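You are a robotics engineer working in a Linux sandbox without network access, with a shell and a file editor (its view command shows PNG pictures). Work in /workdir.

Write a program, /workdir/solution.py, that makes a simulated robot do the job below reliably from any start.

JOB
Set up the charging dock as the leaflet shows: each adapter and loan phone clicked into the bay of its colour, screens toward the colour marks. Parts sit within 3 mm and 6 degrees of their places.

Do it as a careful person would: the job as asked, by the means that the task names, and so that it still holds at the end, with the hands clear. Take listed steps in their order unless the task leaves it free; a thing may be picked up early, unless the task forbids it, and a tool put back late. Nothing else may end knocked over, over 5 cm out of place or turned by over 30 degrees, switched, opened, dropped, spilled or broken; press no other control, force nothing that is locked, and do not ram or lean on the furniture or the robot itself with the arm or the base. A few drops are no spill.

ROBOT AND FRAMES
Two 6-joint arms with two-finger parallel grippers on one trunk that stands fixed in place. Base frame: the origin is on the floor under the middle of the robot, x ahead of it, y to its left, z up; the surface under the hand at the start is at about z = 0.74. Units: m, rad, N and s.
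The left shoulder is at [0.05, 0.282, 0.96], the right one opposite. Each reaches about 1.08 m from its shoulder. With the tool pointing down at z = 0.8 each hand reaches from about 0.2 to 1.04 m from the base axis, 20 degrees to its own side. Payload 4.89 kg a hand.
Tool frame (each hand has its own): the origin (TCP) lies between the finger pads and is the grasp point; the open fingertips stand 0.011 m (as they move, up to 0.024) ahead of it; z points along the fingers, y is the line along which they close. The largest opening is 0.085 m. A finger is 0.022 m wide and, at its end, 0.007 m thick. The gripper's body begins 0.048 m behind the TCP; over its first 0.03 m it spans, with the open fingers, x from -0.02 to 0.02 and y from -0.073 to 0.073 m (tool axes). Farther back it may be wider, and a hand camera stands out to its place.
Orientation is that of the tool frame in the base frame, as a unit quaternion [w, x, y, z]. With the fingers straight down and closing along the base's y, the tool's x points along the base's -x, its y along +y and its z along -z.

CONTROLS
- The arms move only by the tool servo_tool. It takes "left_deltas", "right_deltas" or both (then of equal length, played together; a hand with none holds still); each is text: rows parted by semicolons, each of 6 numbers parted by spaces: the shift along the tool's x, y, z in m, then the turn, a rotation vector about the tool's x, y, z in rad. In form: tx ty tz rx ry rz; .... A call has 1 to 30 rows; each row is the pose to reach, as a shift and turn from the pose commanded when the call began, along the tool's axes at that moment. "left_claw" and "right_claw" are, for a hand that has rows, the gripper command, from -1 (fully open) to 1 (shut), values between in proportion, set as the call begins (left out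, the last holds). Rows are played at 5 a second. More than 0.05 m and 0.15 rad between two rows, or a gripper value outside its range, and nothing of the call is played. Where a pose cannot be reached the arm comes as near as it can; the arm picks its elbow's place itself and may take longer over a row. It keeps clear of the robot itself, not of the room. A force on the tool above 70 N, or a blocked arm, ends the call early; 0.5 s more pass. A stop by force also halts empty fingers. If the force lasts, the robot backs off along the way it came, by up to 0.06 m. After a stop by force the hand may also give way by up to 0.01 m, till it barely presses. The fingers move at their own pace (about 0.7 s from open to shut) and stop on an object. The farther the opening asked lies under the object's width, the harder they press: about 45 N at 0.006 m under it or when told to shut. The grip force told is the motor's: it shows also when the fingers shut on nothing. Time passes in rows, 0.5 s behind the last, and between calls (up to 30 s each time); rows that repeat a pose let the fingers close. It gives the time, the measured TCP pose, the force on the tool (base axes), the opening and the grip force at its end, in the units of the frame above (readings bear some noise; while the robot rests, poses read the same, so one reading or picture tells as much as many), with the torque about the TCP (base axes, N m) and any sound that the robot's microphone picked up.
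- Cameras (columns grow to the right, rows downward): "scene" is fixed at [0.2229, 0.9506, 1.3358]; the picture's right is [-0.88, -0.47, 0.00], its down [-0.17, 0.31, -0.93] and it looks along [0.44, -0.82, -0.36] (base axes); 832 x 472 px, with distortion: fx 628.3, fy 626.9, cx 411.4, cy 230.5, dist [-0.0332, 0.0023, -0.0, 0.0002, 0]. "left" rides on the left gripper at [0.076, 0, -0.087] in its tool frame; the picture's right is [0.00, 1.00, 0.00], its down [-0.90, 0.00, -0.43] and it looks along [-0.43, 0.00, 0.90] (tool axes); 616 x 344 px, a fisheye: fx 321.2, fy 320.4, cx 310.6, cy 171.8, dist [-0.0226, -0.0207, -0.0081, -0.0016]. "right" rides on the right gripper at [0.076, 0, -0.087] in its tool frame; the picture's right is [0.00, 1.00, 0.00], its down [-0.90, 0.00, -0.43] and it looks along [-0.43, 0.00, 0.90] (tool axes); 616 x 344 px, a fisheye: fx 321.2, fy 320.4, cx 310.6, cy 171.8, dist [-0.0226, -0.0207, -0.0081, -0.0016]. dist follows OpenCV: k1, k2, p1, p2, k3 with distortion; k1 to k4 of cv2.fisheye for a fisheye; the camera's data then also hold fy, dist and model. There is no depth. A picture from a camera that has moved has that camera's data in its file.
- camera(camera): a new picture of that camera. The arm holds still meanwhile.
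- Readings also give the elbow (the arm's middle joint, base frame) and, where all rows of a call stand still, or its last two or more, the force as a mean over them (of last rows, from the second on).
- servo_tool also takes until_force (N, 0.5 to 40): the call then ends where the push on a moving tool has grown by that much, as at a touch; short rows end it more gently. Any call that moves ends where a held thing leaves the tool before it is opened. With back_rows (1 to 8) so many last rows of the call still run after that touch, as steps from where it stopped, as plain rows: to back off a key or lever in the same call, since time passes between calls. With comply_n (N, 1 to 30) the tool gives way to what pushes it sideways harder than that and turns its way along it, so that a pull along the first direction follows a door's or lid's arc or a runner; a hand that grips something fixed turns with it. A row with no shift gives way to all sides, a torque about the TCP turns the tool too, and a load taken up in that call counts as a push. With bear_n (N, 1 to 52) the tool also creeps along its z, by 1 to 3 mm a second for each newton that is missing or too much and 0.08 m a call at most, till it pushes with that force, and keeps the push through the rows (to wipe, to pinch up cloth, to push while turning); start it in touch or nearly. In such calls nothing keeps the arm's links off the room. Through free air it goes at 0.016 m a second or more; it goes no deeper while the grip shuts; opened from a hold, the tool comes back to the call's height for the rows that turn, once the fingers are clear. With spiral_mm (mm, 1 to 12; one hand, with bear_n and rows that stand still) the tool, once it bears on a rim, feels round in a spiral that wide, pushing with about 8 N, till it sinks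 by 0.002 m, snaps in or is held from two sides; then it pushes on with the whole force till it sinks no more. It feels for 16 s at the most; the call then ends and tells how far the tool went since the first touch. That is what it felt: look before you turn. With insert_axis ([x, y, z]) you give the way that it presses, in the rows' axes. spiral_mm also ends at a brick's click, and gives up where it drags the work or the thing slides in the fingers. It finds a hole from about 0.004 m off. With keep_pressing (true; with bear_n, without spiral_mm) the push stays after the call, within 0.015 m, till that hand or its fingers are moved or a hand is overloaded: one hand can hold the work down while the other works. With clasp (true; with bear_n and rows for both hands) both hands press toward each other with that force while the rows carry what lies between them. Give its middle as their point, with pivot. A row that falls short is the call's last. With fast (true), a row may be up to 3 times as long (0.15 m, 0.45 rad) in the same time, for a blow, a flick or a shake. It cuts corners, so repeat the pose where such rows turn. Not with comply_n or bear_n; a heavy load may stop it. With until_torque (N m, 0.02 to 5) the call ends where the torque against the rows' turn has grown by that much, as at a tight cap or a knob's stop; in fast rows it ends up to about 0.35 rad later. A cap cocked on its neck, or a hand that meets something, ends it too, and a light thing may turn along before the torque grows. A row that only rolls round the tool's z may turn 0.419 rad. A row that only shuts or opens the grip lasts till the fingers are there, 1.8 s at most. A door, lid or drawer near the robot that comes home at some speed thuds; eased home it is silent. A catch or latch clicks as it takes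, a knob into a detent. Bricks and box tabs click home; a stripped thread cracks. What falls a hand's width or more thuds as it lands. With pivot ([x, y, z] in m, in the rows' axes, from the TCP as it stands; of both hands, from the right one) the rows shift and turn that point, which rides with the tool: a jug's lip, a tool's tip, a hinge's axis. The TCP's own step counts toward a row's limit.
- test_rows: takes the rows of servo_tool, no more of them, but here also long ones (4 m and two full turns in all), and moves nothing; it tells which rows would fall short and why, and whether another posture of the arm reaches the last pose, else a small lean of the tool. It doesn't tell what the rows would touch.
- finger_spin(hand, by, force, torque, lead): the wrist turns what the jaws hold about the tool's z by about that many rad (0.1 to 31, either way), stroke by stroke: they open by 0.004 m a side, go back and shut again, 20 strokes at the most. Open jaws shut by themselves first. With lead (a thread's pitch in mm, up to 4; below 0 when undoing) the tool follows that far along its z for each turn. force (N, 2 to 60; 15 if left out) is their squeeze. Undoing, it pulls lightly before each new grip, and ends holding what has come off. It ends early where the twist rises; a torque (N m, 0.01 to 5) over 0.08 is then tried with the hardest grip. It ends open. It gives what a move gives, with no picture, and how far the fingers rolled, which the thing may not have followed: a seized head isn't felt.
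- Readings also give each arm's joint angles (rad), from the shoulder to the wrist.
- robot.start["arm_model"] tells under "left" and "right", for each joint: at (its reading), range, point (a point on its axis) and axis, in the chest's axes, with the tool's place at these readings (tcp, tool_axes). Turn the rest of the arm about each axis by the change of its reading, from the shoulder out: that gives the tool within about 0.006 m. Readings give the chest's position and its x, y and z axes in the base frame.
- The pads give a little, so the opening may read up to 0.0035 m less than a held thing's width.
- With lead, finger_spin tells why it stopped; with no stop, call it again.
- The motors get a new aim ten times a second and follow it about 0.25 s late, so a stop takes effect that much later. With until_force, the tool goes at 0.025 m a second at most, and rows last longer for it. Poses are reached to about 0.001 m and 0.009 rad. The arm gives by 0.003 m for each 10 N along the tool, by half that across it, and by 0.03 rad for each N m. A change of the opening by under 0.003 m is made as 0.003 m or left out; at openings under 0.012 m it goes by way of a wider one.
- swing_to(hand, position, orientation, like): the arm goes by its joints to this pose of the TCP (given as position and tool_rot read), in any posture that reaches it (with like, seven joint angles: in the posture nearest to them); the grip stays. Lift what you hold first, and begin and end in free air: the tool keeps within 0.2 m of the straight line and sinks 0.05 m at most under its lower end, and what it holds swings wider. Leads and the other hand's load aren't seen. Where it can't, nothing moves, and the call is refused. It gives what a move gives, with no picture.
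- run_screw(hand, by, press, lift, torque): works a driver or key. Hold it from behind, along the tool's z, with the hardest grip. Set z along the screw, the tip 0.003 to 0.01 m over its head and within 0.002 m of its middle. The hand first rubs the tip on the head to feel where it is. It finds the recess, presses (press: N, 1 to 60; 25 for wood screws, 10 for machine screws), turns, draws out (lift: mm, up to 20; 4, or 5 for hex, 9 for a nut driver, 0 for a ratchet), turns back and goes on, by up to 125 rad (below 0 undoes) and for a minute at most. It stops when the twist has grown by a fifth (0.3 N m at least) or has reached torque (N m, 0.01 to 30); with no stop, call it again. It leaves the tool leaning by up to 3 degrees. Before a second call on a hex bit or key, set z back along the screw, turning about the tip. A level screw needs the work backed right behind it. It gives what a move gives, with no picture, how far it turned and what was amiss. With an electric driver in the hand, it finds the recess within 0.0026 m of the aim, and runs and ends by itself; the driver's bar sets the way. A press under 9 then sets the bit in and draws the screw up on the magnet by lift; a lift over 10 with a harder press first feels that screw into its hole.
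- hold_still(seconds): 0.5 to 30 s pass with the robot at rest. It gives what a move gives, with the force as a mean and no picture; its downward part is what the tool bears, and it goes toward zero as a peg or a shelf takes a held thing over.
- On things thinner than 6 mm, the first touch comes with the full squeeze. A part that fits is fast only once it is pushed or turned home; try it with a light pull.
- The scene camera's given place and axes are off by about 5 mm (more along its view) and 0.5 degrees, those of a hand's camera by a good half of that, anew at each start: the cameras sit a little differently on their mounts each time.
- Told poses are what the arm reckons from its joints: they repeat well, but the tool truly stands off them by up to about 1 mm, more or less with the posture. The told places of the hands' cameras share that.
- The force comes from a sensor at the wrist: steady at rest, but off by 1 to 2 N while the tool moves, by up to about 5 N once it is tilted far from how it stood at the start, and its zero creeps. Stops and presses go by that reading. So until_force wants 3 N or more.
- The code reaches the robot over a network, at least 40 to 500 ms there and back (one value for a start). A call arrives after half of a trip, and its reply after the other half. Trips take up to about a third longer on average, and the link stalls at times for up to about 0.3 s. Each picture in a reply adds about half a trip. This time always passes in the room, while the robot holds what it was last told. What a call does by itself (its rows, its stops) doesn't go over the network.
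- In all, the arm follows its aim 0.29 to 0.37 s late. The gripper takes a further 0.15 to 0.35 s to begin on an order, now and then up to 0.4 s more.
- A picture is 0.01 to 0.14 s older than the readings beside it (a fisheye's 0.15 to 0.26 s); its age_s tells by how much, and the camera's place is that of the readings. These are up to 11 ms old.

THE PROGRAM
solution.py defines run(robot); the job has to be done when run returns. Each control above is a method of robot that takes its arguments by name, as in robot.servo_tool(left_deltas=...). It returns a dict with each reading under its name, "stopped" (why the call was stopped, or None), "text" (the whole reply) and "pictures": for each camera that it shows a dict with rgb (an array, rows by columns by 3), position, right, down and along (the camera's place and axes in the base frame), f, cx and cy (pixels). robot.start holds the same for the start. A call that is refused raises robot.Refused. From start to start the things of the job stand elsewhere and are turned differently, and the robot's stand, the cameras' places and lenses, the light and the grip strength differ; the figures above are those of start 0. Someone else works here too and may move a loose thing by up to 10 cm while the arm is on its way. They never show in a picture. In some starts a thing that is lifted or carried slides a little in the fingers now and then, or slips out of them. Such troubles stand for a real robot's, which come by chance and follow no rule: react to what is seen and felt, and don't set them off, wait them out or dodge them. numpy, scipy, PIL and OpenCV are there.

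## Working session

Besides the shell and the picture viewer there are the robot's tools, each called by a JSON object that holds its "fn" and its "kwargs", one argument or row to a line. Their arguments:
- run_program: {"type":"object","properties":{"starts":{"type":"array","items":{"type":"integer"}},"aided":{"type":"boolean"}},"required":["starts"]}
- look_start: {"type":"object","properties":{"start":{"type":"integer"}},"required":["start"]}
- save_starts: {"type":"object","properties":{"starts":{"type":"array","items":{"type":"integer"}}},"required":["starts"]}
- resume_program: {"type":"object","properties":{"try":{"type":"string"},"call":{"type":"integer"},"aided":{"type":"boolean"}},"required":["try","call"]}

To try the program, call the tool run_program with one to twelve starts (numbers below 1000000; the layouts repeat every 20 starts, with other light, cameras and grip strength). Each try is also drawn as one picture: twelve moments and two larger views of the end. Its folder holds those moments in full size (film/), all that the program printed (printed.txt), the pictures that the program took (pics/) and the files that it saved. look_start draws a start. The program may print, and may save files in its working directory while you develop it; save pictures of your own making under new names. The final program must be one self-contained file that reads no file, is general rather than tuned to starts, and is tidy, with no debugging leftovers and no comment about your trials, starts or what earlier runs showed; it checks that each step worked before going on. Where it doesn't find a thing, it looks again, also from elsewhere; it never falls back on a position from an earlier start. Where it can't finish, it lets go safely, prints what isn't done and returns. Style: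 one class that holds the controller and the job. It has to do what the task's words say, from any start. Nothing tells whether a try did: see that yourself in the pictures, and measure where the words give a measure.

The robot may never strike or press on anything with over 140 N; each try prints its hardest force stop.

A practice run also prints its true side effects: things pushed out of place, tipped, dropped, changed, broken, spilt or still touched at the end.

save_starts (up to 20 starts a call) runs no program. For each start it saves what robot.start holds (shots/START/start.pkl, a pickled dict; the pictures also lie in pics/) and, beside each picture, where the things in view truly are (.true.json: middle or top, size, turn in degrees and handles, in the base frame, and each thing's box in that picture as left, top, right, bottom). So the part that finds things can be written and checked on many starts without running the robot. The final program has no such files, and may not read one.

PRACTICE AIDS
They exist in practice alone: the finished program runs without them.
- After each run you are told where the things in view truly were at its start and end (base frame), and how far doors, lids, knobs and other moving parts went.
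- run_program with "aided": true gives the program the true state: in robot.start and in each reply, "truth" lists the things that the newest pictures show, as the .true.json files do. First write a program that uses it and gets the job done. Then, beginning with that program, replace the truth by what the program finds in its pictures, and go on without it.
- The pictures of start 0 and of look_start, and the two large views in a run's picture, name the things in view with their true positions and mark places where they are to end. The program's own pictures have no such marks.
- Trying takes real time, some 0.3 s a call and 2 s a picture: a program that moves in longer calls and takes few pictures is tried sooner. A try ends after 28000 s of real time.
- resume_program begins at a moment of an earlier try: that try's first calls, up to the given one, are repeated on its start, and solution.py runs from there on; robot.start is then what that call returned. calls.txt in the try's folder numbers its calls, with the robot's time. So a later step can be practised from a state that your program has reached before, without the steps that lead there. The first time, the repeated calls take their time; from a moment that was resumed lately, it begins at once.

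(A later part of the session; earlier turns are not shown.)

```bash
cd /workdir && sed -n 520,1020p solution.py
```

```text
@cache
def part_edges(kind, colour):
    if kind == "phone":
        case = -np.array(COLOURS[colour])
        return np.vstack([
            outline([(-4.5, 15, 96), (-4.5, -15, 96), (-4.5, -15, 108), (-4.5, 15, 108)], COLOURS["white"]),
            edge((-4.5, 20, 4), (-4.5, -20, 4), case), edge((-4.5, -26.5, 10), (-4.5, -26.5, 114), case, 5),
            edge((-4.5, -20, 120), (-4.5, 20, 120), case), edge((-4.5, 26.5, 114), (-4.5, 26.5, 10), case, 5),
            outline([(4.5, 4.4 * np.cos(a) - 16.5, 4.4 * np.sin(a) + 109.7) for a in np.arange(6) * 60 * DEG], case),
            outline([(4.5, -29, 0), (4.5, 29, 0), (4.5, 29, 124), (4.5, -29, 124)], step=6)])
    x, y, z = KINDS[kind].size / MM / (2, 2, 1) - ((0.18, 0.25, 0) if kind == "adapter" else (0, 0, 0))
    corners = [(-x, -y), (x, -y), (x, y), (-x, y)]
    step = 2 if kind == "adapter" else 4
    edges = [outline([(*c, level) for c in corners], step=step) for level in (0.25, z)]
    edges += [edge((*c, 0), (*c, z), step=2 * step) for c in corners]
    if kind == "adapter":
        edges.append(outline([(-1.1, -4.2, 24), (1.1, -4.2, 24), (1.1, 4.2, 24), (-1.1, 4.2, 24)], step=2))
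        edges += [edge((0, side, 17), (0, side, 25), step=1) for side in (-4.2, 4.2)]
    if kind == "back rest":
        dark = (-0.6, -0.6, -0.6)
        edges += [edge((-7, 18, 34), (-7, -18, 34), dark, 4), edge((-7, -18, 34), (-7, -18, 66), dark, 4),
                  edge((-2, -18, 73), (-2, 18, 73), step=4), edge((-7, 18, 66), (-7, 18, 34), dark, 4)]
    return np.vstack(edges)


# ---------------------------------------------------------------- vision

def white_samples(picture):
    """The tints of some bright, nearly colourless pixels."""
    pixels = cv2.blur(np.asarray(picture["rgb"], np.float32), (5, 5))[::8, ::8].reshape(-1, 3)
    high, low = pixels.max(1), pixels.min(1)
    pixels = pixels[(low > 0.7 * high) & (high > 120) & (high < 250) & (pixels[:, 0] > 0.87 * pixels[:, 2])]
    pixels = pixels[np.argsort(pixels.max(1))[len(pixels) // 2:]]
    return pixels / pixels.mean(1, keepdims=True)


def make_view(picture, tool, gap, mount, tint):
    """A hand camera's picture without its tint, with its pose, its colour masks and its gradients."""
    told = np.eye(4)
    u, _, vt = np.linalg.svd(np.array([picture[k] for k in ("right", "down", "along")], float).T)
    told[:3, :3], told[:3, 3] = u @ vt, picture["position"]
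    image = np.asarray(picture["rgb"] / tint, np.float32)
    smooth = cv2.GaussianBlur(image, (0, 0), 0.8)
    hue, sat, val = cv2.split(cv2.cvtColor(smooth / 255, cv2.COLOR_RGB2HSV))
    blue = (hue > 200) & (hue < 232) & (sat > 0.42) & (val > 0.2)
    light = np.median(val[blue]) if blue.sum() > 500 else 0.8
    masks = {"bench": blue & (val > 0.5 * light),
             "red": ((hue > 325) | (hue < 14)) & (sat > 0.27) & (val > 0.2),
             "yellow": (hue > 38) & (hue < 70) & (sat > 0.22) & (val > 0.3),
             "green": (hue > 95) & (hue < 180) & (sat > 0.2) & (val > 0.2),
             "white": (sat < 0.2) & (val > 0.68 * light),
             "wood": (hue > 18) & (hue < 40) & (sat > 0.28) & (val > 0.18)}
    slopes = np.stack([cv2.Sobel(smooth, -1, *order, scale=1 / 8) for order in ((1, 0), (0, 1))], -1)
    return SimpleNamespace(told=told, frame=told @ mount, image=image, masks=masks,
                           slopes=slopes, fingers=finger_boxes(tool, gap), lens=np.array(picture["dist"]),
                           focal=np.array([picture["f"], picture["fy"]]),
                           centre=np.array([picture["cx"], picture["cy"]]))


def lens_scale(view, angle):
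    return np.polyval(np.r_[view.lens[::-1], 1], np.minimum(angle, 1.2) ** 2)


def project(view, points):
    local = (points - view.frame[:3, 3]) @ view.frame[:3, :3]
    radius = np.hypot(local[..., 0], local[..., 1]) + 1e-12
    angle = np.arctan2(radius, local[..., 2])
    return local[..., :2] * (angle * lens_scale(view, angle) / radius)[..., None] * view.focal + view.centre


def sight_lines(view, pixels):
    flat = (np.asarray(pixels, float) - view.centre) / view.focal
    angle = radius = norm(flat, axis=-1, keepdims=True) + 1e-12
    for _ in range(10):
        angle = radius / lens_scale(view, angle)
    return np.concatenate([flat * np.sin(angle) / radius, np.cos(angle)], -1) @ view.frame[:3, :3].T


def on_level(view, pixels, z):
    """Where the pixels' lines of sight meet the level z."""
    rays = sight_lines(view, pixels)
    return view.frame[:3, 3] + rays * (z - view.frame[2, 3]) / np.minimum(rays[..., 2:], -0.01)


def in_picture(view, pixels):
    size = np.array(view.image.shape[1::-1])
    return ((pixels > 5) & (pixels < size - 6)).all(-1) & (norm(pixels - view.centre, axis=-1) < 0.49 * size[0])


def in_sight(view, points, boxes=()):
    eye = view.frame[:3, 3]
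    free = first_hit(view.fingers + list(boxes), eye, points - eye, -0.4 * MM) >= 1
    return free & in_picture(view, project(view, points))


def lookup(array, pixels):
    index = np.clip(np.rint(pixels).astype(int), 0, np.array(array.shape[1::-1]) - 1)
    return array[index[..., 1], index[..., 0]]


def blobs(view, colour, z):
    """Middle, length and width of each patch of a colour, taken to lie at the level z."""
    mask = cv2.morphologyEx(view.masks[colour].astype(np.uint8), cv2.MORPH_OPEN, np.ones((2, 2), np.uint8))
    for contour in cv2.findContours(mask, cv2.RETR_LIST, cv2.CHAIN_APPROX_NONE)[0]:
        if len(contour) >= 12:
            middle, sides, _ = cv2.minAreaRect(on_level(view, contour[:, 0] - 1, z)[:, :2].astype(np.float32))
            yield np.r_[middle, z], max(sides), min(sides)


def edge_pixels(view, frames, edges):
    """Where edges fall in the picture, and the unit normals toward their left side."""
    pixels = project(view, apply(frames, edges[:, :3]))
    way = project(view, apply(frames, edges[:, :3] + 1e-4 * edges[:, 3:6])) - pixels
    way /= norm(way, axis=-1, keepdims=True) + 1e-12
    return pixels, way[..., ::-1] * (1, -1)


def contrast(change, mix):
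    return np.where(mix.any(-1), np.maximum((change * mix).sum(-1), 0), norm(change, axis=-1))


def edge_strength(view, slopes, frames, edges):
    """From 0 to 1, how plainly the picture has each edge."""
    pixels, normals = edge_pixels(view, frames, edges)
    slopes = lookup(slopes, pixels)
    across = contrast(np.einsum("...ck,...k->...c", slopes, normals), edges[:, 6:])
    along = norm(np.einsum("...ck,...k->...c", slopes, normals[..., ::-1] * (1, -1)), axis=-1)
    return across / (across + 2 * along + 12)


def best_try(views, frame, tries, edges, boxes):
    """Of some tries round a pose, the one whose edges lie best on edges in the pictures."""
    scores = [edge_strength(view, view.slopes, frame @ tries, edges[in_sight(view, apply(frame, edges[:, :3]), boxes)])
              for view in views]
    return frame @ tries[np.hstack(scores).sum(1).argmax()]


def find_edges(view, frame, edges, reach):
    """The nearest strong step across each edge: its pixel, its normal and its strength."""
    pixels, normals = edge_pixels(view, frame, edges)
    steps = span(reach + 2.5, 0.25)
    across = pixels[:, None] + normals[:, None] * steps[:, None]
    way = normals[:, None, ::-1] * (1, -1)
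    profile = np.mean([cv2.remap(view.image, (across + k * way).astype(np.float32), None, cv2.INTER_LINEAR)
                       for k in range(-2, 3)], 0)
    strength, steps = contrast(profile[:, 4:] - profile[:, :-4], edges[:, None, 6:]), steps[2:-2]
    peaks = (strength >= np.roll(strength, 1, 1)) & (strength >= np.roll(strength, -1, 1)) & (abs(steps) <= reach)
    best = np.argmax(strength * peaks * np.exp(-(steps / reach) ** 2), 1)
    peak = (strength * peaks)[np.arange(len(best)), best]
    weight = np.maximum(strength - 0.6 * peak[:, None], 0) * (abs(steps - steps[best, None]) <= 1.5)
    shift = (weight * steps).sum(1) / (weight.sum(1) + 1e-9)
    return pixels + normals * shift[:, None], normals, peak


def fit_edges(views, frame, edges, boxes, slack, reaches=(3, 2, 1.5)):
    """Draw a pose onto the pictures' edges, within a slack.

    Returns the pose, the share of the edges in sight that were found, and how many were in sight.
    """
    slack = np.asarray(slack) * np.repeat([MM, DEG], 3)
    shown = [(view, edges[in_sight(view, apply(frame, edges[:, :3]), boxes)]) for view in views]
    shown = [(view, some) for view, some in shown if len(some)]
    if sum(len(some) for _, some in shown) < 15:
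        return frame, 0.0, 0

    def misses(change):
        trial = frame @ from_vector(change * slack)
        return np.concatenate([((project(view, apply(trial, some[:, :3])) - pixels) * normals).sum(1)
                               for (view, some), (pixels, normals, _) in zip(shown, found)])

    change = np.zeros(6)
    for reach in reaches:
        found = [find_edges(view, frame @ from_vector(change * slack), some, reach) for view, some in shown]
        strength = np.concatenate([peak for _, _, peak in found])
        miss = misses(change)
        slope = np.array([(misses(change + 0.01 * axis) - miss) / 0.01 for axis in np.eye(6)]).T
        for _ in range(6):
            weight = np.clip((strength - 3) / 12, 0, 1) / (1 + (3 * miss / reach) ** 2)
            step = -np.linalg.solve(slope.T * weight @ slope + np.eye(6), slope.T @ (weight * miss) + change)
            change, miss = change + step, miss + slope @ step
    return frame @ from_vector(change * slack), np.mean((abs(miss) < 0.9) & (strength > 5)), len(miss)


def find_dock(view):
    """The dock's pose and each colour's place along it, from four marks in an even row."""
    marks = [[middle for middle, length, width in blobs(view, colour, BENCH_Z + DOCK_HEIGHT)
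              if abs(length - 0.056) < 0.011 and abs(width - 0.018) < 0.009] for colour in COLOURS]
    for row in map(np.array, product(*marks)):
        places = (np.argsort(np.argsort(row[:, 1])) - 1.5) * BAY_PITCH
        way = places @ row / norm(places @ row)
        if norm(row - row.mean(0) - np.outer(places, way), axis=1).max() < 0.008:
            return pose(*row.mean(0), yaw=np.arctan2(-way[0], way[1])), dict(zip(COLOURS, places))
    return None


def fit_mount(views, dock, edges):
    """How a camera truly sits on its hand, and the dock's pose, from several views of the marks."""
    slack = np.r_[4 * MM, 4 * MM, 6 * MM, [0.5 * DEG] * 3, 0.02, 0.02, 0.02 * MM, 0.1 * DEG, 0.1 * DEG, 0.1]

    def place(change):
        for view in views:
            view.frame = view.told @ from_vector(change[:6] * slack[:6])
        return dock @ from_vector(change[6:12] * slack[6:])

    def misses(change):
        points = apply(place(change), edges[:, :3])
        return np.concatenate([((project(view, points) - pixels) * normals).sum(1)[good] + change[12]
                               for view, pixels, normals, good in found] + [change])

    change = np.zeros(13)
    for reach in (12, 8, 4, 2):
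        frame, found = place(change), []
        for view in views:
            pixels, normals, peak = find_edges(view, frame, edges, reach)
            found.append((view, pixels, normals, (peak > 12) & in_sight(view, apply(frame, edges[:, :3]))))
        change = least_squares(misses, change, loss="soft_l1", f_scale=0.5).x
    return from_vector(change[:6] * slack[:6]), place(change), np.median(abs(misses(change)))


def find_footprints(views, dock, z, colour, inside, yaws, count):
    """Poses at the level z where a patch of this colour and shape is ringed by bare bench.

    inside is a picture of the shape, 2 mm a cell: 1 in it, -1 on bare bench, 0 where either may be.
    """
    xs, ys = np.arange(-0.30, 0.40, 0.002), span(0.6, 0.002)
    cells = apply(dock, np.stack(np.meshgrid(xs, ys, [z - dock[2, 3]], indexing="ij"), -1).reshape(-1, 3))
    seen, bare, coloured = np.zeros((3, len(cells)))
    for view in views:
        pixels, shown = project(view, cells), in_sight(view, cells)
        seen += shown
        bare += shown & lookup(view.masks["bench"], pixels)
        coloured += shown & lookup(view.masks[colour], pixels)
    evidence = np.where(bare > 0.2 * seen, -1, coloured > 0.2 * seen).astype(np.float32).reshape(len(xs), -1)
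    middle = (np.array(inside.shape[::-1]) - 1) / 2
    scores = np.array([cv2.filter2D(evidence, -1, cv2.warpAffine(
        inside, cv2.getRotationMatrix2D(tuple(middle), yaw / DEG, 1), inside.shape[::-1]),
        borderType=cv2.BORDER_CONSTANT) for yaw in yaws]) / abs(inside).sum()
    scores[:, :, abs(ys) > 0.46] = 0
    frames = []
    while len(frames) < count and scores.max() > 0.45:
        k, i, j = np.unravel_index(scores.argmax(), scores.shape)
        frames.append(dock @ pose(xs[i], ys[j], z - dock[2, 3], yaws[k]))
        scores[:, np.hypot(xs[:, None] - xs[i], ys - ys[j]) < 0.12] = 0
    return frames


def find_holders(views, dock):
    x, y = np.abs(np.meshgrid(span(120, 2), span(120, 2), indexing="ij"))
    inside = 2.0 * ((x < 95) & (y < 39)) - ((x < 107) & (y < 51))
    inside[(abs(y - 39) < 2) & (x < 95)] = 0
    return find_footprints(views, dock, BENCH_Z + HOLDER_FLOOR, "wood", inside.astype(np.float32),
                           span(88, 2) * DEG, 2)


def find_leaflet(views, dock):
    """The middle of the leaflet's lower edge."""
    x, y = np.meshgrid(span(80, 2), span(240, 2), indexing="ij")
    inside = 2.0 * ((x > 0) & (x < 24) & (abs(y) < 210)) - ((x > -14) & (x < 24) & (abs(y) < 234))
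    return find_footprints(views, dock, BENCH_Z, "white", inside.astype(np.float32), span(14, 1) * DEG, 1)


def new_part(kind, colour, frame=None, racked=False):
    return SimpleNamespace(kind=kind, colour=colour, frame=frame, racked=racked, bay=None)


def name_of(part):
    return f"{part.colour} {part.kind}" if part.colour else part.kind


def match(views, part, frame, boxes, slack, tries=np.eye(4)[None], pivot=None, **options):
    """Fit a part to the pictures, from the best of some tries round a pose. Tries and slack count from the pivot."""
    pivot = frame if pivot is None else pivot
    inner = inv(pivot) @ frame
    edges = part_edges(part.kind, part.colour)
    edges = np.c_[apply(inner, edges[:, :3]), edges[:, 3:6] @ inner[:3, :3].T, edges[:, 6:]]
    best = best_try(views, pivot, tries, edges, boxes + part_boxes(part.kind, frame))
    best, quality, count = fit_edges(views, best, edges, boxes + part_boxes(part.kind, best @ inner), slack, **options)
    return SimpleNamespace(frame=best @ inner, quality=quality, weight=count * (quality - 0.4))


def share(views, points, *colours, boxes=()):
    """How often the points that are in sight show one of the colours."""
    hits = np.concatenate([np.any([lookup(view.masks[colour], project(view, points)) for colour in colours], 0)
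                           [in_sight(view, points, boxes)] for view in views])
    return hits.sum() / max(len(hits), len(points) / 2)


def top_points(kind, frame):
    return apply(frame, np.array(list(product((-0.2, 0.2), (-0.38, -0.28, 0.28, 0.38), [1]))) * KINDS[kind].size)


def is_gone(views, frame, half):
    """Whether the bench shows through a box."""
    return share(views, box_points(frame, np.maximum(half - 0.005, 0), (7, 5, 3)), "bench") > 0.1


def find_racked(views, holder):
    """The phones and back rests that stand in a holder."""
    slots = [holder @ pose(x) for x in HOLDER_SLOTS]
    tries = offsets(span(0.006, 0.001), span(0.0045, 0.0015))
    for slot in slots:
        colour = max(COLOURS, key=lambda colour: share(views, top_points("phone", slot), colour))
        for part in (new_part("phone", colour, slot, racked=True),
                     new_part("back rest", None, slot @ pose(pitch=REST_LEAN), racked=True)):
            boxes = holder_boxes(holder) + [part_boxes(part.kind, other)[0] for other in slots if other is not slot]
            fit = match(views, part, part.frame, boxes, STANDING, tries)
            part.frame = fit.frame
            face = box_points(*box(fit.frame, (-2, -2), (-15, 15), (35, 65)), (1, 4, 4))
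            filled = (share(views, top_points("phone", fit.frame), colour) if part.colour
                      else 1 - share(views, face, "bench", "wood"))
            if fit.quality > FAIR_FIT and filled > 0.5:
                yield part
                break


def explain(view, scenery):
    """Note in a view which sort of known thing each pixel should show, and how far off that is."""
    rows, columns = view.image.shape[:2]
    pixels = np.stack(np.meshgrid(np.arange(0.5, columns, 2), np.arange(0.5, rows, 2)), -1)
    rays, eye = sight_lines(view, pixels.reshape(-1, 2)), view.frame[:3, 3]
    scenery = dict(scenery, other=scenery["other"] + view.fingers)
    depths = {sort: first_hit(boxes, eye, rays, 0.002 * np.array([1, 1, sort == "other"]))
              .reshape(pixels.shape[:2]).repeat(2, 0).repeat(2, 1)[:rows, :columns] for sort, boxes in scenery.items()}
    inside = in_picture(view, np.stack(np.meshgrid(range(columns), range(rows)), -1))
    view.depth = np.min(list(depths.values()), 0, initial=2) * inside
    view.shows = {sort: depth == view.depth for sort, depth in depths.items() if sort != "other"}
    bright, dim = cv2.blur(view.image.max(-1), (3, 3)), cv2.blur(view.image.min(-1), (3, 3))
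    view.masks["dock"] = (bright < 1.35 * np.median(np.r_[80, bright[view.shows["dock"]]])) & (bright - dim < 35)


def evidence(view, part):
    """How much each pixel of an explained view speaks for a stray part (up to 1) or against it (-1)."""
    colour = part.colour or "white"
    unlike = set(view.shows) - ({colour} if part.kind == "adapter" else {colour, "dock", "white"})
    bare = view.masks["bench"] | np.any([view.masks[sort] & view.shows[sort] for sort in unlike], 0)
    own = view.masks[colour] & np.any([shown for sort, shown in view.shows.items() if sort != colour], 0)
    dark = view.masks["dock"] & view.shows["dock"]
    strange = (view.shows["bench"] | view.shows["wood"] | view.shows["dock"]) * (0.3 if part.kind == "adapter" else 1)
    return cv2.GaussianBlur(np.select([bare, own, dark], [-1, 1, -0.2], strange).astype(np.float32), (0, 0), 1)


def support(view, signs, points):
    """The evidence at points in space; none outside the picture or behind known things."""
    pixels = project(view, points)
    return lookup(signs, pixels) * (norm(points - view.frame[:3, 3], axis=-1) < lookup(view.depth, pixels) + 0.006)


def find_spots(views, part, dock, boxes, count):
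    """The likeliest places of a stray part: where the views agree on something unknown."""
    axes = np.arange(-0.19, 0.28, 0.004), span(BENCH_HALF, 0.004), np.array([-9, -1, 7, 15, 27, 40]) * MM
    cells = apply(dock, np.stack(np.meshgrid(*axes, indexing="ij"), -1))
    signs = np.array([support(view, evidence(view, part), cells) for view in views])
    agreed = np.maximum(signs.sum(0) / (1.5 + (signs != 0).sum(0)), 0)
    agreed[agreed > 0.1] *= box_distance(boxes, cells[agreed > 0.1]) > 0.002
    scores = cv2.GaussianBlur(agreed, (0, 0), KINDS[part.kind].size[1] / 0.016)
    for _ in range(count):
        spot = cells.reshape(-1, 3)[scores.argmax()]
        yield spot
        scores[norm(cells - spot, axis=-1) < 0.05] = 0


def search_silhouettes(views, part, spot, boxes, level):
    """The few poses near a spot whose silhouettes cover the evidence best: flat on a level, or with none, anyhow."""
    size, (points, normals) = KINDS[part.kind].size, part_skin(part.kind)
    foot, random = pose(z=-size[2] / 2), np.random.default_rng(0)
    rim = outline([size / MM * (0, y, z) / 2 for y, z in ((-1, -1), (1, -1), (1, 1), (-1, 1))], step=size[1] / MM / 5)
    clues = [(view, evidence(view, part), 2 * cv2.blur(view.slopes.reshape(*view.depth.shape, 6), (5, 5))
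              .reshape(view.slopes.shape)) for view in views]
    near = boxes_near(boxes, spot, norm(size) + 0.05)

    def scores(frames):
        skin, total = apply(frames @ foot, points), 0
        outward = normals @ np.swapaxes(frames[..., :3, :3], -1, -2)
        for view, sign, slopes in clues:
            way = view.frame[:3, 3] - skin
            total += (np.maximum((outward * way).sum(-1), 0) / norm(way, axis=-1) * support(view, sign, skin)).mean(-1)
            if part.kind != "adapter":
                total += 0.3 * edge_strength(view, slopes, frames, rim).mean(-1)
        return total / len(views) + 50 * np.minimum(box_distance(near, skin[..., ::6, :]) + MM, 0).mean(-1)

    free = np.array([1, 1, 0, 0, 0, 1] if level else [1] * 6)
    spread = np.repeat([0.13 * norm(size), 2], 3)
    frames = from_vector(random.normal(0, spread, (1800, 6)) * free + np.r_[spot, 0, 0, 0])
    if level:
        frames = frames @ ([pose(), pose(pitch=90 * DEG), pose(roll=90 * DEG)] * 600)
        frames[:, 2, 3] = level + abs(frames[:, 2, :3]) @ size / 2
    frames = frames[np.argsort(-np.concatenate([scores(some) for some in np.split(frames, 3)]))]
    for count, scale in zip(np.geomspace(30, 3, 18).round().astype(int), np.geomspace(0.3, 0.02, 18)):
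        steps = random.normal(0, scale, (count, 7 * free.sum(), 6)) * np.repeat([0.3 * norm(size), 1], 3)
        steps *= free * (random.random(steps.shape) < 0.5)
        steps[:, 0] = 0
        trials = from_vector(steps) @ frames[:count, None]
        trials[..., :3, 3] = frames[:count, None, :3, 3] + steps[..., :3]
        values = scores(trials)
        frames = trials[np.arange(count), values.argmax(1)][np.argsort(-values.max(1))]
    return frames @ foot


def pad_shade(views, frame, boxes):
    """How bright a back rest is where its pad should be, against the same place at its other end; nan if hidden."""
    pad = [(-7, y) for y in (-12, 0, 12)] + [(x, y) for x in (-6.3, -5.6) for y in (-18, 18)]
    pad = np.array([(x, y, z) for x, y in pad for z in range(44, 65)]) * MM
    flip = end_over_end("back rest")

    def samples(view, trial):
        points, eye = apply(trial, pad), view.frame[:3, 3]
        shown = in_sight(view, points, boxes + part_boxes("back rest", trial))
        telling = np.isinf(first_hit(part_boxes("back rest", trial @ flip)[1:], eye, points - eye, MM))
        return lookup(view.image, project(view, points[shown & telling]))[:, 2]

    shades = [np.concatenate([samples(view, trial) for view in views]) for trial in (frame, frame @ flip)]
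    return np.median(shades[0] + 5) / np.median(shades[1] + 5) if min(map(len, shades)) > 8 else np.nan


def colour_of(views, kind, frame, boxes):
    """The colour that a part's narrow sides show; white if they show no other."""
    points, normals = part_skin(kind)
    points, boxes = apply(frame, points[normals[:, 0] == 0]), boxes + part_boxes(kind, frame)
    return max(COLOURS, key=lambda colour: 0.1 if colour == "white" else share(views, points, colour, boxes=boxes))


def find_stray(views, part, spot, boxes, seats):
    """The pose of a part near a spot, or None. To lie flat or stand in a seat is likelier than to lean."""
    starts, fits = [(seat, GUIDED) for seat in seats], []
    for level in (BENCH_Z, BENCH_Z + DOCK_HEIGHT, None):
        for frame, flip in product(search_silhouettes(views, part, spot, boxes, level), lookalikes(part.kind)):
            starts.append((set_on(part.kind, frame @ flip, *middle_of(part.kind, frame)[:2], level), STANDING)
                          if level else (frame @ flip, ANYHOW))
    for frame, slack in starts:
        pivot = frame if slack is GUIDED else pose(*middle_of(part.kind, frame))
        tries = offsets(span(0.006, 0.001), span(0.006, 0.001)) if slack is STANDING else offsets()
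        fit = match(views, part, frame, boxes, slack, tries, pivot, reaches=(7, 5, 3, 2, 1.5)[2 * (slack is STANDING):])
        fit.weight *= 1 if slack is ANYHOW else 1.3
        if fit.quality > GOOD_FIT and (fit.frame[2, 2] > -0.9 or part.kind == "phone"):
            fits.append(fit)
    fits = [fit for fit in fits if part.colour in (None, colour_of(views, part.kind, fit.frame, boxes))]
    if not fits:
        return None
    frame = max(fits, key=lambda fit: fit.weight).frame
    if part.kind == "back rest" and pad_shade(views, frame, boxes) > 1:
        return frame @ end_over_end(part.kind)
    return frame


# ---------------------------------------------------------------- the job

class DockJob:
    """Drives the arms and does the job. A step that doesn't work raises RuntimeError."""

    def __init__(self, robot):
        self.robot = robot
        self.state = dict(robot.start)
        self.mounts, self.last_seen = {}, {}
        self.whites = {hand: np.ones((1, 3)) for hand in SIDES}
        self.dock, self.bays = None, {}
        self.holders, self.leaflets, self.parts = [], [], []
        self.hand = "left"
        self.held = self.grasp = self.origin = self.least_gap = None
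        self.clicked = False
        self.surveys = 0
        self.setbacks, self.errand, self.failed_holds = Counter(), None, []

    # ------------------------------------------------------------ the working hand

    @property
    def tool(self):
        turn = Rotation.from_quat(np.roll(self.state[f"{self.hand}_tool_rot"], -1))
        return from_vector(np.r_[self.state[f"{self.hand}_position"], turn.as_rotvec()])

    @property
    def gap(self):
        return self.state[f"{self.hand}_finger_gap"]

    def servo(self, rows, claw=None, **options):
        """Play rows, and tell whether they ran to their end with the arm touching nothing."""
        options[f"{self.hand}_deltas"] = "; ".join(" ".join(f"{value:.5f}" for value in row) for row in rows)
        if claw is not None:
            options[f"{self.hand}_claw"] = float(claw)
        self.state.update(self.robot.servo_tool(**options))
        self.clicked |= any(line.startswith("heard") and ("snap" in line or "click" in line)
                            for line in self.state["text"].splitlines())
        if self.held:
            self.held.frame = self.tool @ inv(self.grasp)
            if self.gap < self.least_gap or "left the tool" in (self.state["stopped"] or ""):
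                self.lose(self.held, "slipped out of the fingers")
        return not self.state["stopped"] and "leant on" not in self.state["text"]

    def forget(self, part):
        self.parts = [other for other in self.parts if other is not part]
        x, y, z = middle_of(part.kind, part.frame)
        self.last_seen[name_of(part)] = [np.array([x, y, min(z, BENCH_Z + 0.06)])]

    def lose(self, part, reason):
        self.held = None
        self.forget(part)
        raise RuntimeError(f"the {name_of(part)} {reason}")

    def follow(self, poses, **options):
        return all(self.servo([to_vector(inv(self.tool) @ frame) for frame in poses[first:first + 30]], **options)
                   for first in range(0, len(poses), 30))
```

```bash
cd /workdir && sed -n 1020,1300p solution.py
```

```text
    def move(self, goal, step=0.01, **options):
        return self.follow([*line(self.tool, goal, step), goal], **options)

    def open_to(self, gap):
        if abs(self.gap - gap) > 0.003:
            self.servo(np.zeros((1, 6)), claw=max(-1, 1 - 2 * gap / WIDEST))

    def look(self):
        hand = self.hand
        picture = self.robot.camera(camera=hand)["pictures"][hand]
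        self.whites[hand] = np.vstack([self.whites[hand], white_samples(picture)])
        return make_view(picture, self.tool, self.gap, self.mounts.get(hand, pose()), np.median(self.whites[hand], 0))

    def look_across(self):
        """A picture of the held part from the parked hand, which bends its wrist toward it meanwhile."""
        hand, part = self.hand, self.held
        wrist = home(OTHER[hand]) @ pose(z=-HAND)
        way = middle_of(part.kind, inv(wrist) @ part.frame)
        self.hand, self.held = OTHER[hand], None
        try:
            self.move(wrist @ from_vector([0, 0, 0, *np.cross((0, 0, 1), way / norm(way))]) @ pose(z=HAND), 0.03)
            view = self.look()
            self.park()
        finally:
            self.hand, self.held = hand, part
        return view

    # ------------------------------------------------------------ free ways

    def scenery(self, without=None):
        """Boxes round all that is known, sorted by how it looks."""
        other = room_boxes(self.dock) + [piece for frame in self.leaflets for piece in leaflet_boxes(frame)]
        other += [piece for part in self.parts if part is not without for piece in part_boxes(part.kind, part.frame)]
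        marks = {bay: [box(self.dock @ pose(y=y), (-8, 8), (-27, 27), (-0.7, 0.1))] for bay, y in self.bays.items()}
        return dict(marks, other=other, dock=dock_boxes(self.dock),
                    wood=[piece for frame in self.holders for piece in holder_boxes(frame)],
                    bench=[box(self.dock, (-184, 400), (-1000, 1000), (-60, -14))])

    def obstacles(self, without=None):
        if self.dock is None:
            return [box(pose(z=BENCH_Z), (300, 1200), (-1000, 1000), (0, 200))]
        return sum(self.scenery(without).values(), [])

    def route(self, goal):
        """Legs of tool poses that lead clear of everything to the goal, or None."""
        ends = np.array([posture(self.hand, self.tool), posture(self.hand, goal)])
        spheres, boxes = hand_spheres(self.gap), self.obstacles(self.held)
        if self.held:
            spheres = np.vstack([spheres, np.pad(part_points(self.held.kind, inv(self.grasp)), ((0, 0), (0, 1)))])
        room = clearance(self.hand, ends, spheres, boxes)
        if not in_reach(ends[1]) or room[1] < 0.004:
            return None
        brink = self.dock[0, 3] - 0.12 if self.held else 0
        ways = [(leave + arrive[::-1], cost + more) for (leave, cost), (arrive, more)
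                in product(ways_out(self.hand, self.tool, goal, brink), ways_out(self.hand, goal, self.tool, brink))]
        ways.sort(key=lambda way: way[1])
        for (margin, slope), (stops, _) in product(((0.018, 0.001), (0.006, 0.0002)), ways):
            path = np.vstack([sweep(self.hand, a, b, 0.01) for a, b in zip(stops, stops[1:])])
            ramp = slope * np.arange(len(path)) - 0.002
            wanted = np.minimum(np.minimum(room[0] + ramp, room[1] + ramp[::-1]), margin)
            if (clearance(self.hand, path, spheres, boxes) > wanted).all():
                step = 0.025 if self.held else 0.038
                return [arm_shape(self.hand, sweep(self.hand, a, b, step))[0] for a, b in zip(stops, stops[1:])]
        return None

    def travel(self, *goals):
        """Go to the first of the goals that has a free way."""
        legs = next(filter(None, map(self.route, goals)), None)
        if not legs:
            raise RuntimeError(f"there is no free way for the {self.hand} hand")
        for leg in legs:
            if not self.follow([*leg, leg[-1]]) or stride(self.tool, leg[-1]) > 0.015:
                raise RuntimeError(f"the {self.hand} hand was held up on its way")

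    def park(self):
        if stride(self.tool, home(self.hand)) > 0.02:
            self.travel(home(self.hand))

    def use(self, hand):
        if hand != self.hand:
            self.park()
            self.hand = hand

    # ------------------------------------------------------------ finding things

    def look_at(self, target, distance, yaw=0, pitch=25):
        """A picture of a point from about this side, or None where the hand can't get there."""
        eyes = (eye_pose(target - (back, 0, 0), distance + away, yaw * turn, pitch + (25 - pitch) * ease)
                for turn, back, ease, away in product((1, 0.6), (0, 0.05, 0.1, 0.2), (0, 0.4), (0, 0.06)))
        eye = next(filter(self.route, eyes), None)
        if eye is None:
            return None
        self.travel(eye)
        return self.look()

    def look_round(self, sights):
        return list(filter(None, (self.look_at(*sight) for sight in sights)))

    def overview(self):
        view = self.look_at((self.dock @ pose(-0.03, 0.04 * SIDES[self.hand]))[:3, 3], 0.42, pitch=22)
        if view is None:
            raise RuntimeError(f"the {self.hand} hand can't get over the bench")
        return view

    def find_dock(self):
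        for hand, (ahead, distance), aside in product(("right", "left"), ((0.8, 0.53), (0.76, 0.47)), (0, 0.1, -0.1)):
            self.use(hand)
            self.travel(eye_pose((ahead, aside, BENCH_Z), distance, pitch=40))
            if found := find_dock(self.look()):
                self.dock, self.bays = found
                self.leaflets = [self.dock @ pose(0.085, y, -DOCK_HEIGHT) for y in (-0.02, 0.14)]
                return
        raise RuntimeError("the dock is not to be seen")

    def scan(self):
        """Pictures of the working hand's half of the bench, from other places each time."""
        shift, views = (0, 0.03, -0.03)[self.surveys % 3], []
        for x, y, pitch in ((-0.09, 0.31, 8), (0.12, 0.31, 22), (0.12, 0.12, 22), (-0.09, 0.10, 8)):
            x, y, _ = self.dock[:3, 3] + (x - abs(shift), (y + shift) * SIDES[self.hand], 0)
            self.travel(*[eye_pose((x - back, y, BENCH_Z), 0.42, pitch=pitch + lean)
                          for back in (0, 0.05, 0.1, 0.2) for lean in (0, 7, 14)])
            self.open_to(WIDEST)
            views.append(self.look())
        return views

    def calibrate(self, views):
        """See the marks from some more sides, to learn how the camera sits on the hand."""
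        target = (self.dock @ pose(y=0.06 * SIDES[self.hand]))[:3, 3]
        views = views + self.look_round([(target, 0.29, -70, 25), (target, 0.30, 0, 40),
                                         (target, 0.29, 70, 25), (target, 0.27, 0, 22)])
        mount, dock, miss = fit_mount(views, self.dock, mark_edges(self.bays))
        if miss > 0.6:
            raise RuntimeError(f"the {self.hand} camera's views of the marks don't agree")
        self.mounts[self.hand], self.dock = mount, dock

    def survey(self):
        """Look over the whole bench, and find all parts that are not yet in the dock."""
        if self.dock is None:
            self.find_dock()
        views = []
        for hand in sorted(SIDES, key=lambda hand: hand != self.hand):
            self.use(hand)
            views += self.scan()
            if hand not in self.mounts:
                self.calibrate(views[-4:])
        self.surveys += 1
        self.take_stock(views)
        for view in views:
            explain(view, self.scenery())
        for part in self.missing():
            self.search(part, views)

    def take_stock(self, views):
        self.leaflets = find_leaflet(views, self.dock) or self.leaflets
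        self.holders = find_holders(views, self.dock)
        self.parts = [part for part in self.parts
                      if part.bay or not part.racked and not is_gone(views, *part_boxes(part.kind, part.frame)[0])]
        for holder in self.holders:
            for part in find_racked(views, holder):
                if name_of(part) in map(name_of, self.missing()) and \
                        all(apart(part.frame, other.frame)[0] > 0.01 for other in self.parts):
                    self.parts.append(part)

    def missing(self):
        wanted = Counter((kind, None if kind == "back rest" else colour) for kind in KINDS for colour in COLOURS)
        wanted.subtract((part.kind, part.colour) for part in self.parts)
        return [new_part(*name) for name in wanted.elements()]

    def search(self, part, views):
        """Look closely at the likeliest places of a part that is in no holder."""
        distance = 0.19 + 0.7 * KINDS[part.kind].size[2]
        sides = [(-75, 45), (0, 12), (75, 45)]
        if part.kind != "adapter":
            sides += [(55, 68), (0, 68), (-55, 68)]
        best, *others = find_spots(views, part, self.dock, self.obstacles(), 3)
        for spot in [best, *self.last_seen.get(name_of(part), []), *others]:
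            if spot[1] * SIDES[self.hand] < -0.05:
                self.use(OTHER[self.hand])
            near = self.look_round((spot, distance, *side) for side in sides)
            for view in near:
                explain(view, self.scenery())
            seats = [seat @ pose(z=0.002, yaw=turn) for turn in (0, np.pi) for bay in self.empty_bays(part.kind)
                     if norm((seat := self.seat(part.kind, bay))[:2, 3] - spot[:2]) < 0.04]
            part.frame = find_stray(near, part, spot, self.obstacles(), seats) if len(near) > 1 else None
            if part.frame is not None:
                self.parts.append(part)
                return

    def has_changed(self):
        """Whether a holder or a loose adapter is no longer where it was seen."""
        views = [self.overview()]
        boxes = [holder_boxes(frame)[0] for frame in self.holders]
        boxes += [part_boxes(part.kind, part.frame)[0] for part in self.loose("adapter")]
        return any(is_gone(views, *piece) for piece in boxes)

    def see_part(self, part, reach, least):
        """Look at a part that rests near where it was seen last; it is lost if it fits worse than least."""
        tries = offsets(span(reach, 0.0007), span(reach, 0.0007), yaw=span(reach * 20, 2 * DEG))
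        pivot = upright(self.tool[:3, 1], middle_of(part.kind, part.frame))
        fit = match([self.look()], part, part.frame, self.obstacles(part), NEARBY, tries, pivot)
        if fit.quality < least:
            self.lose(part, "is not where it was")
        if fit.quality > GOOD_FIT:
            part.frame = fit.frame

    def see_held(self, view, anew=False):
        """Find how the part lies in the fingers: as before, unless it has plainly sunk, swung or done both."""
        part, boxes = self.held, self.obstacles(self.held)
        pads, first = between_pads(self.tool), self.origin @ self.grasp
        drops, turns = np.arange(-28, 3, 0.5) * MM, span(14, 0.5) * DEG
        kept = best = match([view], part, part.frame, boxes, GRIPPED, pivot=pads)
        merit = max(kept.quality - 0.05 * anew, GOOD_FIT - 0.05)
        for doubt, slack, tries, pivot in (
                (0.05, SUNK, offsets(z=drops), pads),
                (0.05, SUNK, offsets(z=drops), self.tool @ inv(first) @ between_pads(first)),
                (0.05, SWUNG, offsets(pitch=turns), pads),
                (0.17, LOOSE, offsets(z=drops[::2], pitch=turns[::2]), pads)):
            fit = match([view], part, part.frame, boxes, slack, tries, pivot)
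            if fit.quality - doubt > merit and (anew or misfit(part.kind, kept.frame, fit.frame).mean() > 0.0015):
                best, merit = fit, fit.quality - doubt
        part.frame, self.grasp = best.frame, inv(best.frame) @ self.tool

    def see_dock(self, view):
        """The dock's pose as this one picture has it."""
        frame, quality, _ = fit_edges([view], self.dock, mark_edges(self.bays), self.obstacles(), FIXED, (5, 3, 1.5))
        return frame if quality > GOOD_FIT else self.dock

    # ------------------------------------------------------------ planning

    def loose(self, kind):
        return [part for part in self.parts if part.kind == kind and not part.bay]

    def empty_bays(self, kind):
        return [bay for bay in COLOURS if not any(part.kind == kind and part.bay == bay for part in self.parts)]

    def open_bays(self, kind):
        """The bays that are ready for a part of this kind."""
        earlier = list(KINDS)[:list(KINDS).index(kind)]
        return [bay for bay in self.empty_bays(kind) if all(bay not in self.empty_bays(other) for other in earlier)]

    def seat(self, kind, bay):
        x, z = KINDS[kind].seat
        return self.dock @ pose(x, self.bays[bay], z)

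    def seats(self, part):
        """The bays that a part may go to, with its poses there. A holder's front parts go to the farthest bays."""
        bays = sorted(self.open_bays(part.kind), reverse=part.racked,
                      key=lambda bay: apart(self.seat(part.kind, bay), part.frame)[0])
        return [(bay, frame) for bay in bays if part.colour in (bay, None)
                for frame in twins(part.kind, self.seat(part.kind, bay))]

    def bay_of(self, part):
        """The bay in which a part already stands as it should, if perhaps not yet pushed home."""
        for bay, seat in self.seats(part):
            distance, angle = apart(seat, part.frame)
            if distance < 0.009 and norm(seat[:2, 3] - part.frame[:2, 3]) < 0.004 and angle < 7 * DEG:
                return bay
        return None

    def bench_places(self, part, attitudes):
        """Poses at the roomiest spots of the bench before the dock."""
        boxes = [piece for sort, pieces in self.scenery(part).items() if sort != "bench" for piece in pieces]
        spots = apply(self.dock, [(x, y, -DOCK_HEIGHT) for x in (-0.075, -0.1, -0.12) for y in span(0.36, 0.04)])
        room = np.minimum(box_distance(boxes, spots), 0.04 + 0.4 * KINDS[part.kind].size[2])
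        spots = spots[np.argsort(0.05 * norm(spots - self.dock[:3, 3], axis=1) - room)[:6]]
        places = [set_on(part.kind, attitude, *spot) for spot in spots for attitude in attitudes]
        return [place for place in places if box_distance(boxes, part_points(part.kind, place)).min() > 0.01]

    def stopovers(self, part):
        """Where a part can be laid, and where it can be stood, to be taken anew."""
        lying = self.bench_places(part, [pose(yaw=yaw * DEG, pitch=-np.pi / 2) @ pose(yaw=turn * DEG)
                                         for yaw in (35, -35, 0)
                                         for turn in range(0, 360, 90 if part.kind == "adapter" else 180)])
        if part.kind == "adapter":
            return lying, self.bench_places(part, [pose(yaw=(yaw + turn) * DEG)
                                                   for yaw in (0, 45, -45, 90) for turn in (0, 180)])
        bays = sorted(self.open_bays(part.kind), key=lambda bay: bay != part.colour)
        return lying, [self.seat(part.kind, bay) @ pose(yaw=turn) for turn in (0, np.pi) for bay in bays]

    def holds(self, part, place, grips):
```

```bash
cd /workdir && sed -n 1300,1560p solution.py
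```

```text
    def holds(self, part, place, grips):
        """The ways to take hold of a part at this place that haven't failed yet, cheapest first."""
        boxes, found = self.obstacles(part), []
        failed = [(hand, tool) for hand, tool, middle in self.failed_holds
                  if norm(middle - middle_of(part.kind, place)) < 0.005]
        for hand, way in product(SIDES, grips):
            tool, gaps = place @ way.grasp, ((min(way.width + 0.012, WIDEST), 0), (way.width + 0.006, 0.7))
            effort, gap = min((access(hand, tool, gap, boxes) + extra, gap) for gap, extra in gaps)
            if np.isfinite(effort) and all(other != hand or apart(tried, tool)[1] > 8 * DEG for other, tried in failed):
                found.append(SimpleNamespace(**vars(way) | dict(hand=hand, gap=gap, cost=way.cost + effort)))
        return sorted(found, key=lambda hold: hold.cost)

    def best_hold(self, part, holds, goal):
        """The cheapest hold with which the part can also be put at the goal, or None."""
        boxes, best, least = self.obstacles(part), None, np.inf
        for hold in holds:
            tool = goal @ hold.grasp
            sees_marks = tool[:3, 1] @ self.dock[:3, 1] > 0.9
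            if hold.cost < least and (sees_marks or not self.in_dock(goal)):
                cost = hold.cost + access(hold.hand, tool, hold.width + RELEASE, boxes)
                if cost < least:
                    best, least = hold, cost
        return best

    def in_dock(self, frame):
        x, y, z = (inv(self.dock) @ frame)[:3, 3]
        return 0.02 < x < 0.043 and abs(y) < 0.15 and z > -0.004 and frame[2, 2] > 0.9

    def is_taken(self, part, place):
        """Whether another loose part is in the way of a part at this place."""
        boxes = [part_boxes(other.kind, other.frame)[0] for other in self.parts if other is not part and not other.bay]
        return bool(boxes) and box_distance(boxes, apply(place, part_skin(part.kind)[0])).min() < 0.001

    def settled(self, part, place):
        """A part's pose once it is let go at a place: a back rest leans a little in its slot."""
        return place @ pose(pitch=REST_LEAN * (part.kind == "back rest" and self.in_dock(place)))

    def first_move(self, part, place, stages, grips=()):
        """The hold and goal that begin a way through one goal of each stage, or None. Its last hold is a firm one."""
        holds = self.holds(part, place, [*firm_grips(part.kind), *other_grips(part.kind) * (len(stages) > 1), *grips])
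        for goal in stages[0]:
            if self.is_taken(part, goal) or len(stages) > 1 and misfit(part.kind, place, goal).max() < 0.004:
                continue
            hold = self.best_hold(part, holds, goal)
            if hold and (len(stages) == 1 or self.first_move(part, self.settled(part, goal), stages[1:])):
                return hold, goal
        return None

    def plan(self, part):
        """The first move of the shortest way to the part's bay, or None."""
        stages = [*self.stopovers(part), [seat for _, seat in self.seats(part)]]
        return next(filter(None, (self.first_move(part, part.frame, stages[-count:]) for count in (1, 2, 3))), None)

    def plan_rescue(self, part):
        """A move that brings an awkwardly placed part to the free bench, a plate face up if it can; or None."""
        attitudes = [part.frame]
        if part.kind != "adapter":
            attitudes[:0] = [pose(pitch=pitch * DEG) @ pose(yaw=turn * DEG)
                             for pitch, turn in ((90, 0), (15, 0), (90, 45), (90, -45), (-90, 0))]
        places = [self.bench_places(part, [pose(yaw=yaw * DEG) @ attitude for yaw in (0, 45, -45, 90, -90, 180)])
                  for attitude in attitudes]
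        grips = tight_grips(part.kind, part.frame, self.obstacles(part))
        return self.first_move(part, part.frame, [sum(places, [])], grips)

    # ------------------------------------------------------------ handling

    def pick(self, part, hold):
        self.use(hold.hand)
        self.failed_holds.append((hold.hand, part.frame @ hold.grasp, middle_of(part.kind, part.frame)))
        self.open_to(hold.gap)
        self.travel(raised(part.frame @ hold.grasp, LIFT))
        guided = self.in_dock(part.frame)
        if not guided:
            self.see_part(part, 0.006, FAIR_FIT)
        self.move(raised(part.frame @ hold.grasp, 0.035))
        shallow = hold.bite < 3.5
        if not self.move(raised(part.frame @ hold.grasp, 0.002 * shallow), 0.004, until_force=5):
            self.lose(part, "is not free to be gripped")
        if not guided:
            self.see_part(part, 0.002, 0)
        growth = tip_length(hold.width) - tip_length(self.gap)
        if shallow and not self.move(raised(part.frame @ hold.grasp, -0.005 - growth), 0.001, until_force=3):
            self.move(raised(self.tool, 0.0008 + growth))
        elif stride(self.tool, part.frame @ hold.grasp) > 0.0015:
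            self.move(part.frame @ hold.grasp)
        self.open_to(max(hold.width - SQUEEZE, 0))
        self.least_gap = max(hold.width - 0.005, 0.002)
        if abs(self.gap - hold.width) > 0.003:
            self.lose(part, "was missed by the fingers")
        self.held, self.grasp, self.origin = part, squared(inv(part.frame) @ self.tool, hold.grasp), part.frame
        self.clicked = part.racked = False
        if not self.move(raised(self.tool, LIFT), 0.005, until_force=15):
            self.lose(part, "is caught")
        self.failed_holds.pop()
        self.see_held(self.look())

    def release(self):
        self.held = None
        self.open_to(min(self.gap + RELEASE, WIDEST))
        self.move(raised(self.tool, LIFT), 0.015)

    def set_down(self, goal):
        self.travel(raised(goal @ self.grasp, LIFT))
        self.see_held(self.look())
        if self.move(raised(goal @ self.grasp, 0.004), 0.004, until_force=5):
            self.move(raised(goal @ self.grasp, -0.006), 0.001, until_force=3)

    def check_pad(self, view):
        """From behind, a back rest's ends look alike: make sure that the held one has its pad at the top."""
        if pad_shade([view], self.held.frame, self.obstacles(self.held)) > 0.7:
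            flip = end_over_end(self.held.kind)
            self.grasp, self.origin = flip @ self.grasp, self.origin @ flip
            raise RuntimeError("the back rest is upside down")

    def inspect_rest(self, place):
        """See the held back rest against the bare bench. Held from behind, it is shown to the other hand first."""
        side, from_behind = SIDES[self.hand], place[0, 0] < 0
        if from_behind:
            self.travel(*[self.dock @ pose(-0.108, -y * side, z, yaw * side * DEG) @ self.grasp
                          for z in (0.03, 0.08, 0.14) for yaw in (90, 105) for y in (0.04, 0.12)], self.tool)
            self.check_pad(self.look_across())
        self.travel(*[self.dock @ shifted(place, -0.108, -place[1, 3] * k, 0.02) @ self.grasp for k in (0.2, 0.6, 1)],
                    self.tool)
        view = self.look()
        if not from_behind:
            self.check_pad(view)
        self.see_held(view, anew=True)

    def insert(self, goal):
        """Stand the held part in its guide in the dock; where it lands on the rim, try a little aside."""
        part, kind, place = self.held, KINDS[self.held.kind], inv(self.dock) @ goal
        if part.kind == "back rest":
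            self.inspect_rest(place)
        self.travel(*[self.dock @ shifted(place, kind.hover[0], 0, kind.hover[1] + z) @ self.grasp for z in (0, 0.02)])
        for x, y in NUDGES:
            for height in (0.006, 0.002):
                view = self.look()
                self.see_held(view)
                aim = self.see_dock(view) @ shifted(place, x * MM, y * MM)
                if not self.move(aim @ pose(z=kind.entry + height) @ self.grasp, 0.004, until_force=6):
                    break
            else:
                if self.move(aim @ pose(z=-0.008) @ self.grasp, 0.0015, until_force=kind.push):
                    break
                if (inv(aim) @ part.frame)[2, 3] < 0.6 * kind.entry:
                    return
            self.move(shifted(self.tool, z=0.012), 0.004)
        raise RuntimeError(f"the {name_of(part)} did not find its way in")

    def press(self, force):
        self.servo(np.zeros((10, 6)), bear_n=force, insert_axis=[float(value) for value in -self.tool[2, :3]])

    def carry(self, part, hold, goal):
        self.pick(part, hold)
        if self.in_dock(goal):
            self.insert(goal)
            goal = shifted(goal, z=max(0, part.frame[2, 3] - goal[2, 3]))
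            if part.kind == "phone" and hold.bite > 9 and self.bay_of(part):
                self.press(28)
                if not self.clicked:
                    self.move(shifted(self.tool, z=0.02), 0.004)
                    raise RuntimeError(f"the {name_of(part)} missed its plug")
        else:
            self.set_down(goal)
        self.release()
        part.frame = self.settled(part, goal)

    def finish(self, part, bay):
        """Look at a part that stands in its bay; if it has yet to click, press on its top with the fingertips."""
        hold = min(self.holds(part, part.frame, touches(part.kind)), default=None,
                   key=lambda hold: hold.cost + (hold.hand != self.hand))
        if hold is None:
            self.lose(part, "is out of reach in its bay")
        self.use(hold.hand)
        self.travel(*[raised(part.frame @ hold.grasp, height) for height in (0.02, LIFT)])
        self.see_part(part, 0.003, FAIR_FIT)
        if self.bay_of(part) != bay:
            self.lose(part, "stands askew in its bay")
        if KINDS[part.kind].clicks:
            self.open_to(0.015)
            self.move(raised(part.frame @ hold.grasp, 0.012))
            self.move(raised(part.frame @ hold.grasp, -0.005), 0.003, until_force=6)
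            for force in (28, 38):
                if not self.clicked:
                    self.press(force)
            self.move(raised(self.tool, LIFT), 0.015)
            if not self.clicked:
                self.lose(part, "did not click home")

    def let_go(self):
        """Put back what is held, or else lower it onto what is under it, and clear the hand."""
        if self.held:
            with suppress(RuntimeError):
                self.set_down(self.origin)
                self.held.frame, self.held = self.origin, None
        if self.held:
            with suppress(RuntimeError):
                self.move(shifted(self.tool, z=BENCH_Z - self.tool[2, 3]), 0.004, until_force=3)
                self.lose(self.held, "is put down")
        self.release()

    # ------------------------------------------------------------ the order of work

    def advance(self, kind):
        """Bring one part a move nearer to its bay: strays first, then a holder's nearest, troublesome ones last."""
        for part in sorted(self.loose(kind), key=lambda part: (
                self.setbacks[name_of(part), part.racked] // 2, part.racked, not self.in_dock(part.frame),
                part.frame[0, 3])):
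            self.errand = name_of(part), part.racked
            if not self.seats(part):
                continue
            if not self.bay_of(part) or self.setbacks[self.errand] % 2:
                if move := self.plan(part):
                    self.carry(part, *move)
                elif move := not part.racked and not self.bay_of(part) and self.plan_rescue(part):
                    self.carry(part, *move)
                    self.lose(part, "had to be laid down anew")
                elif not self.bay_of(part):
                    continue
            if bay := self.bay_of(part):
                if not self.clicked:
                    self.finish(part, bay)
                part.frame, part.bay, self.clicked = self.seat(kind, bay), bay, False
            return
        for part in self.loose(kind):
            self.forget(part)
        self.errand, self.failed_holds = kind, []
        raise RuntimeError(f"no further {kind} is to be seen within reach")

    def work(self):
        """Do the leaflet's steps. A part that is hemmed in gets further turns once others are out of its way."""
        known = False
        for kind in ("adapter", "back rest", *KINDS, *KINDS):
            self.setbacks.clear()
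            for _ in range(MOST_MOVES):
                if not self.open_bays(kind) or self.setbacks[self.errand] > MOST_SETBACKS:
                    break
                try:
                    if not known or self.has_changed():
                        self.survey()
                    known = True
                    self.advance(kind)
                except (RuntimeError, ValueError, self.robot.Refused) as trouble:
                    print(f"Setback: {trouble}.")
                    self.setbacks[self.errand] += 1
                    known = False
                    self.let_go()
        self.park()

    def run(self):
        try:
            self.work()
        except (RuntimeError, ValueError, self.robot.Refused) as trouble:
            print(f"Stopped: {trouble}.")
        left = [f"{kind} in the {bay} bay" for kind in KINDS for bay in self.empty_bays(kind)]
        print("Not done: " + ", ".join(left) + "." if left else "The dock is set up.")


def run(robot):
    DockJob(robot).run()
```

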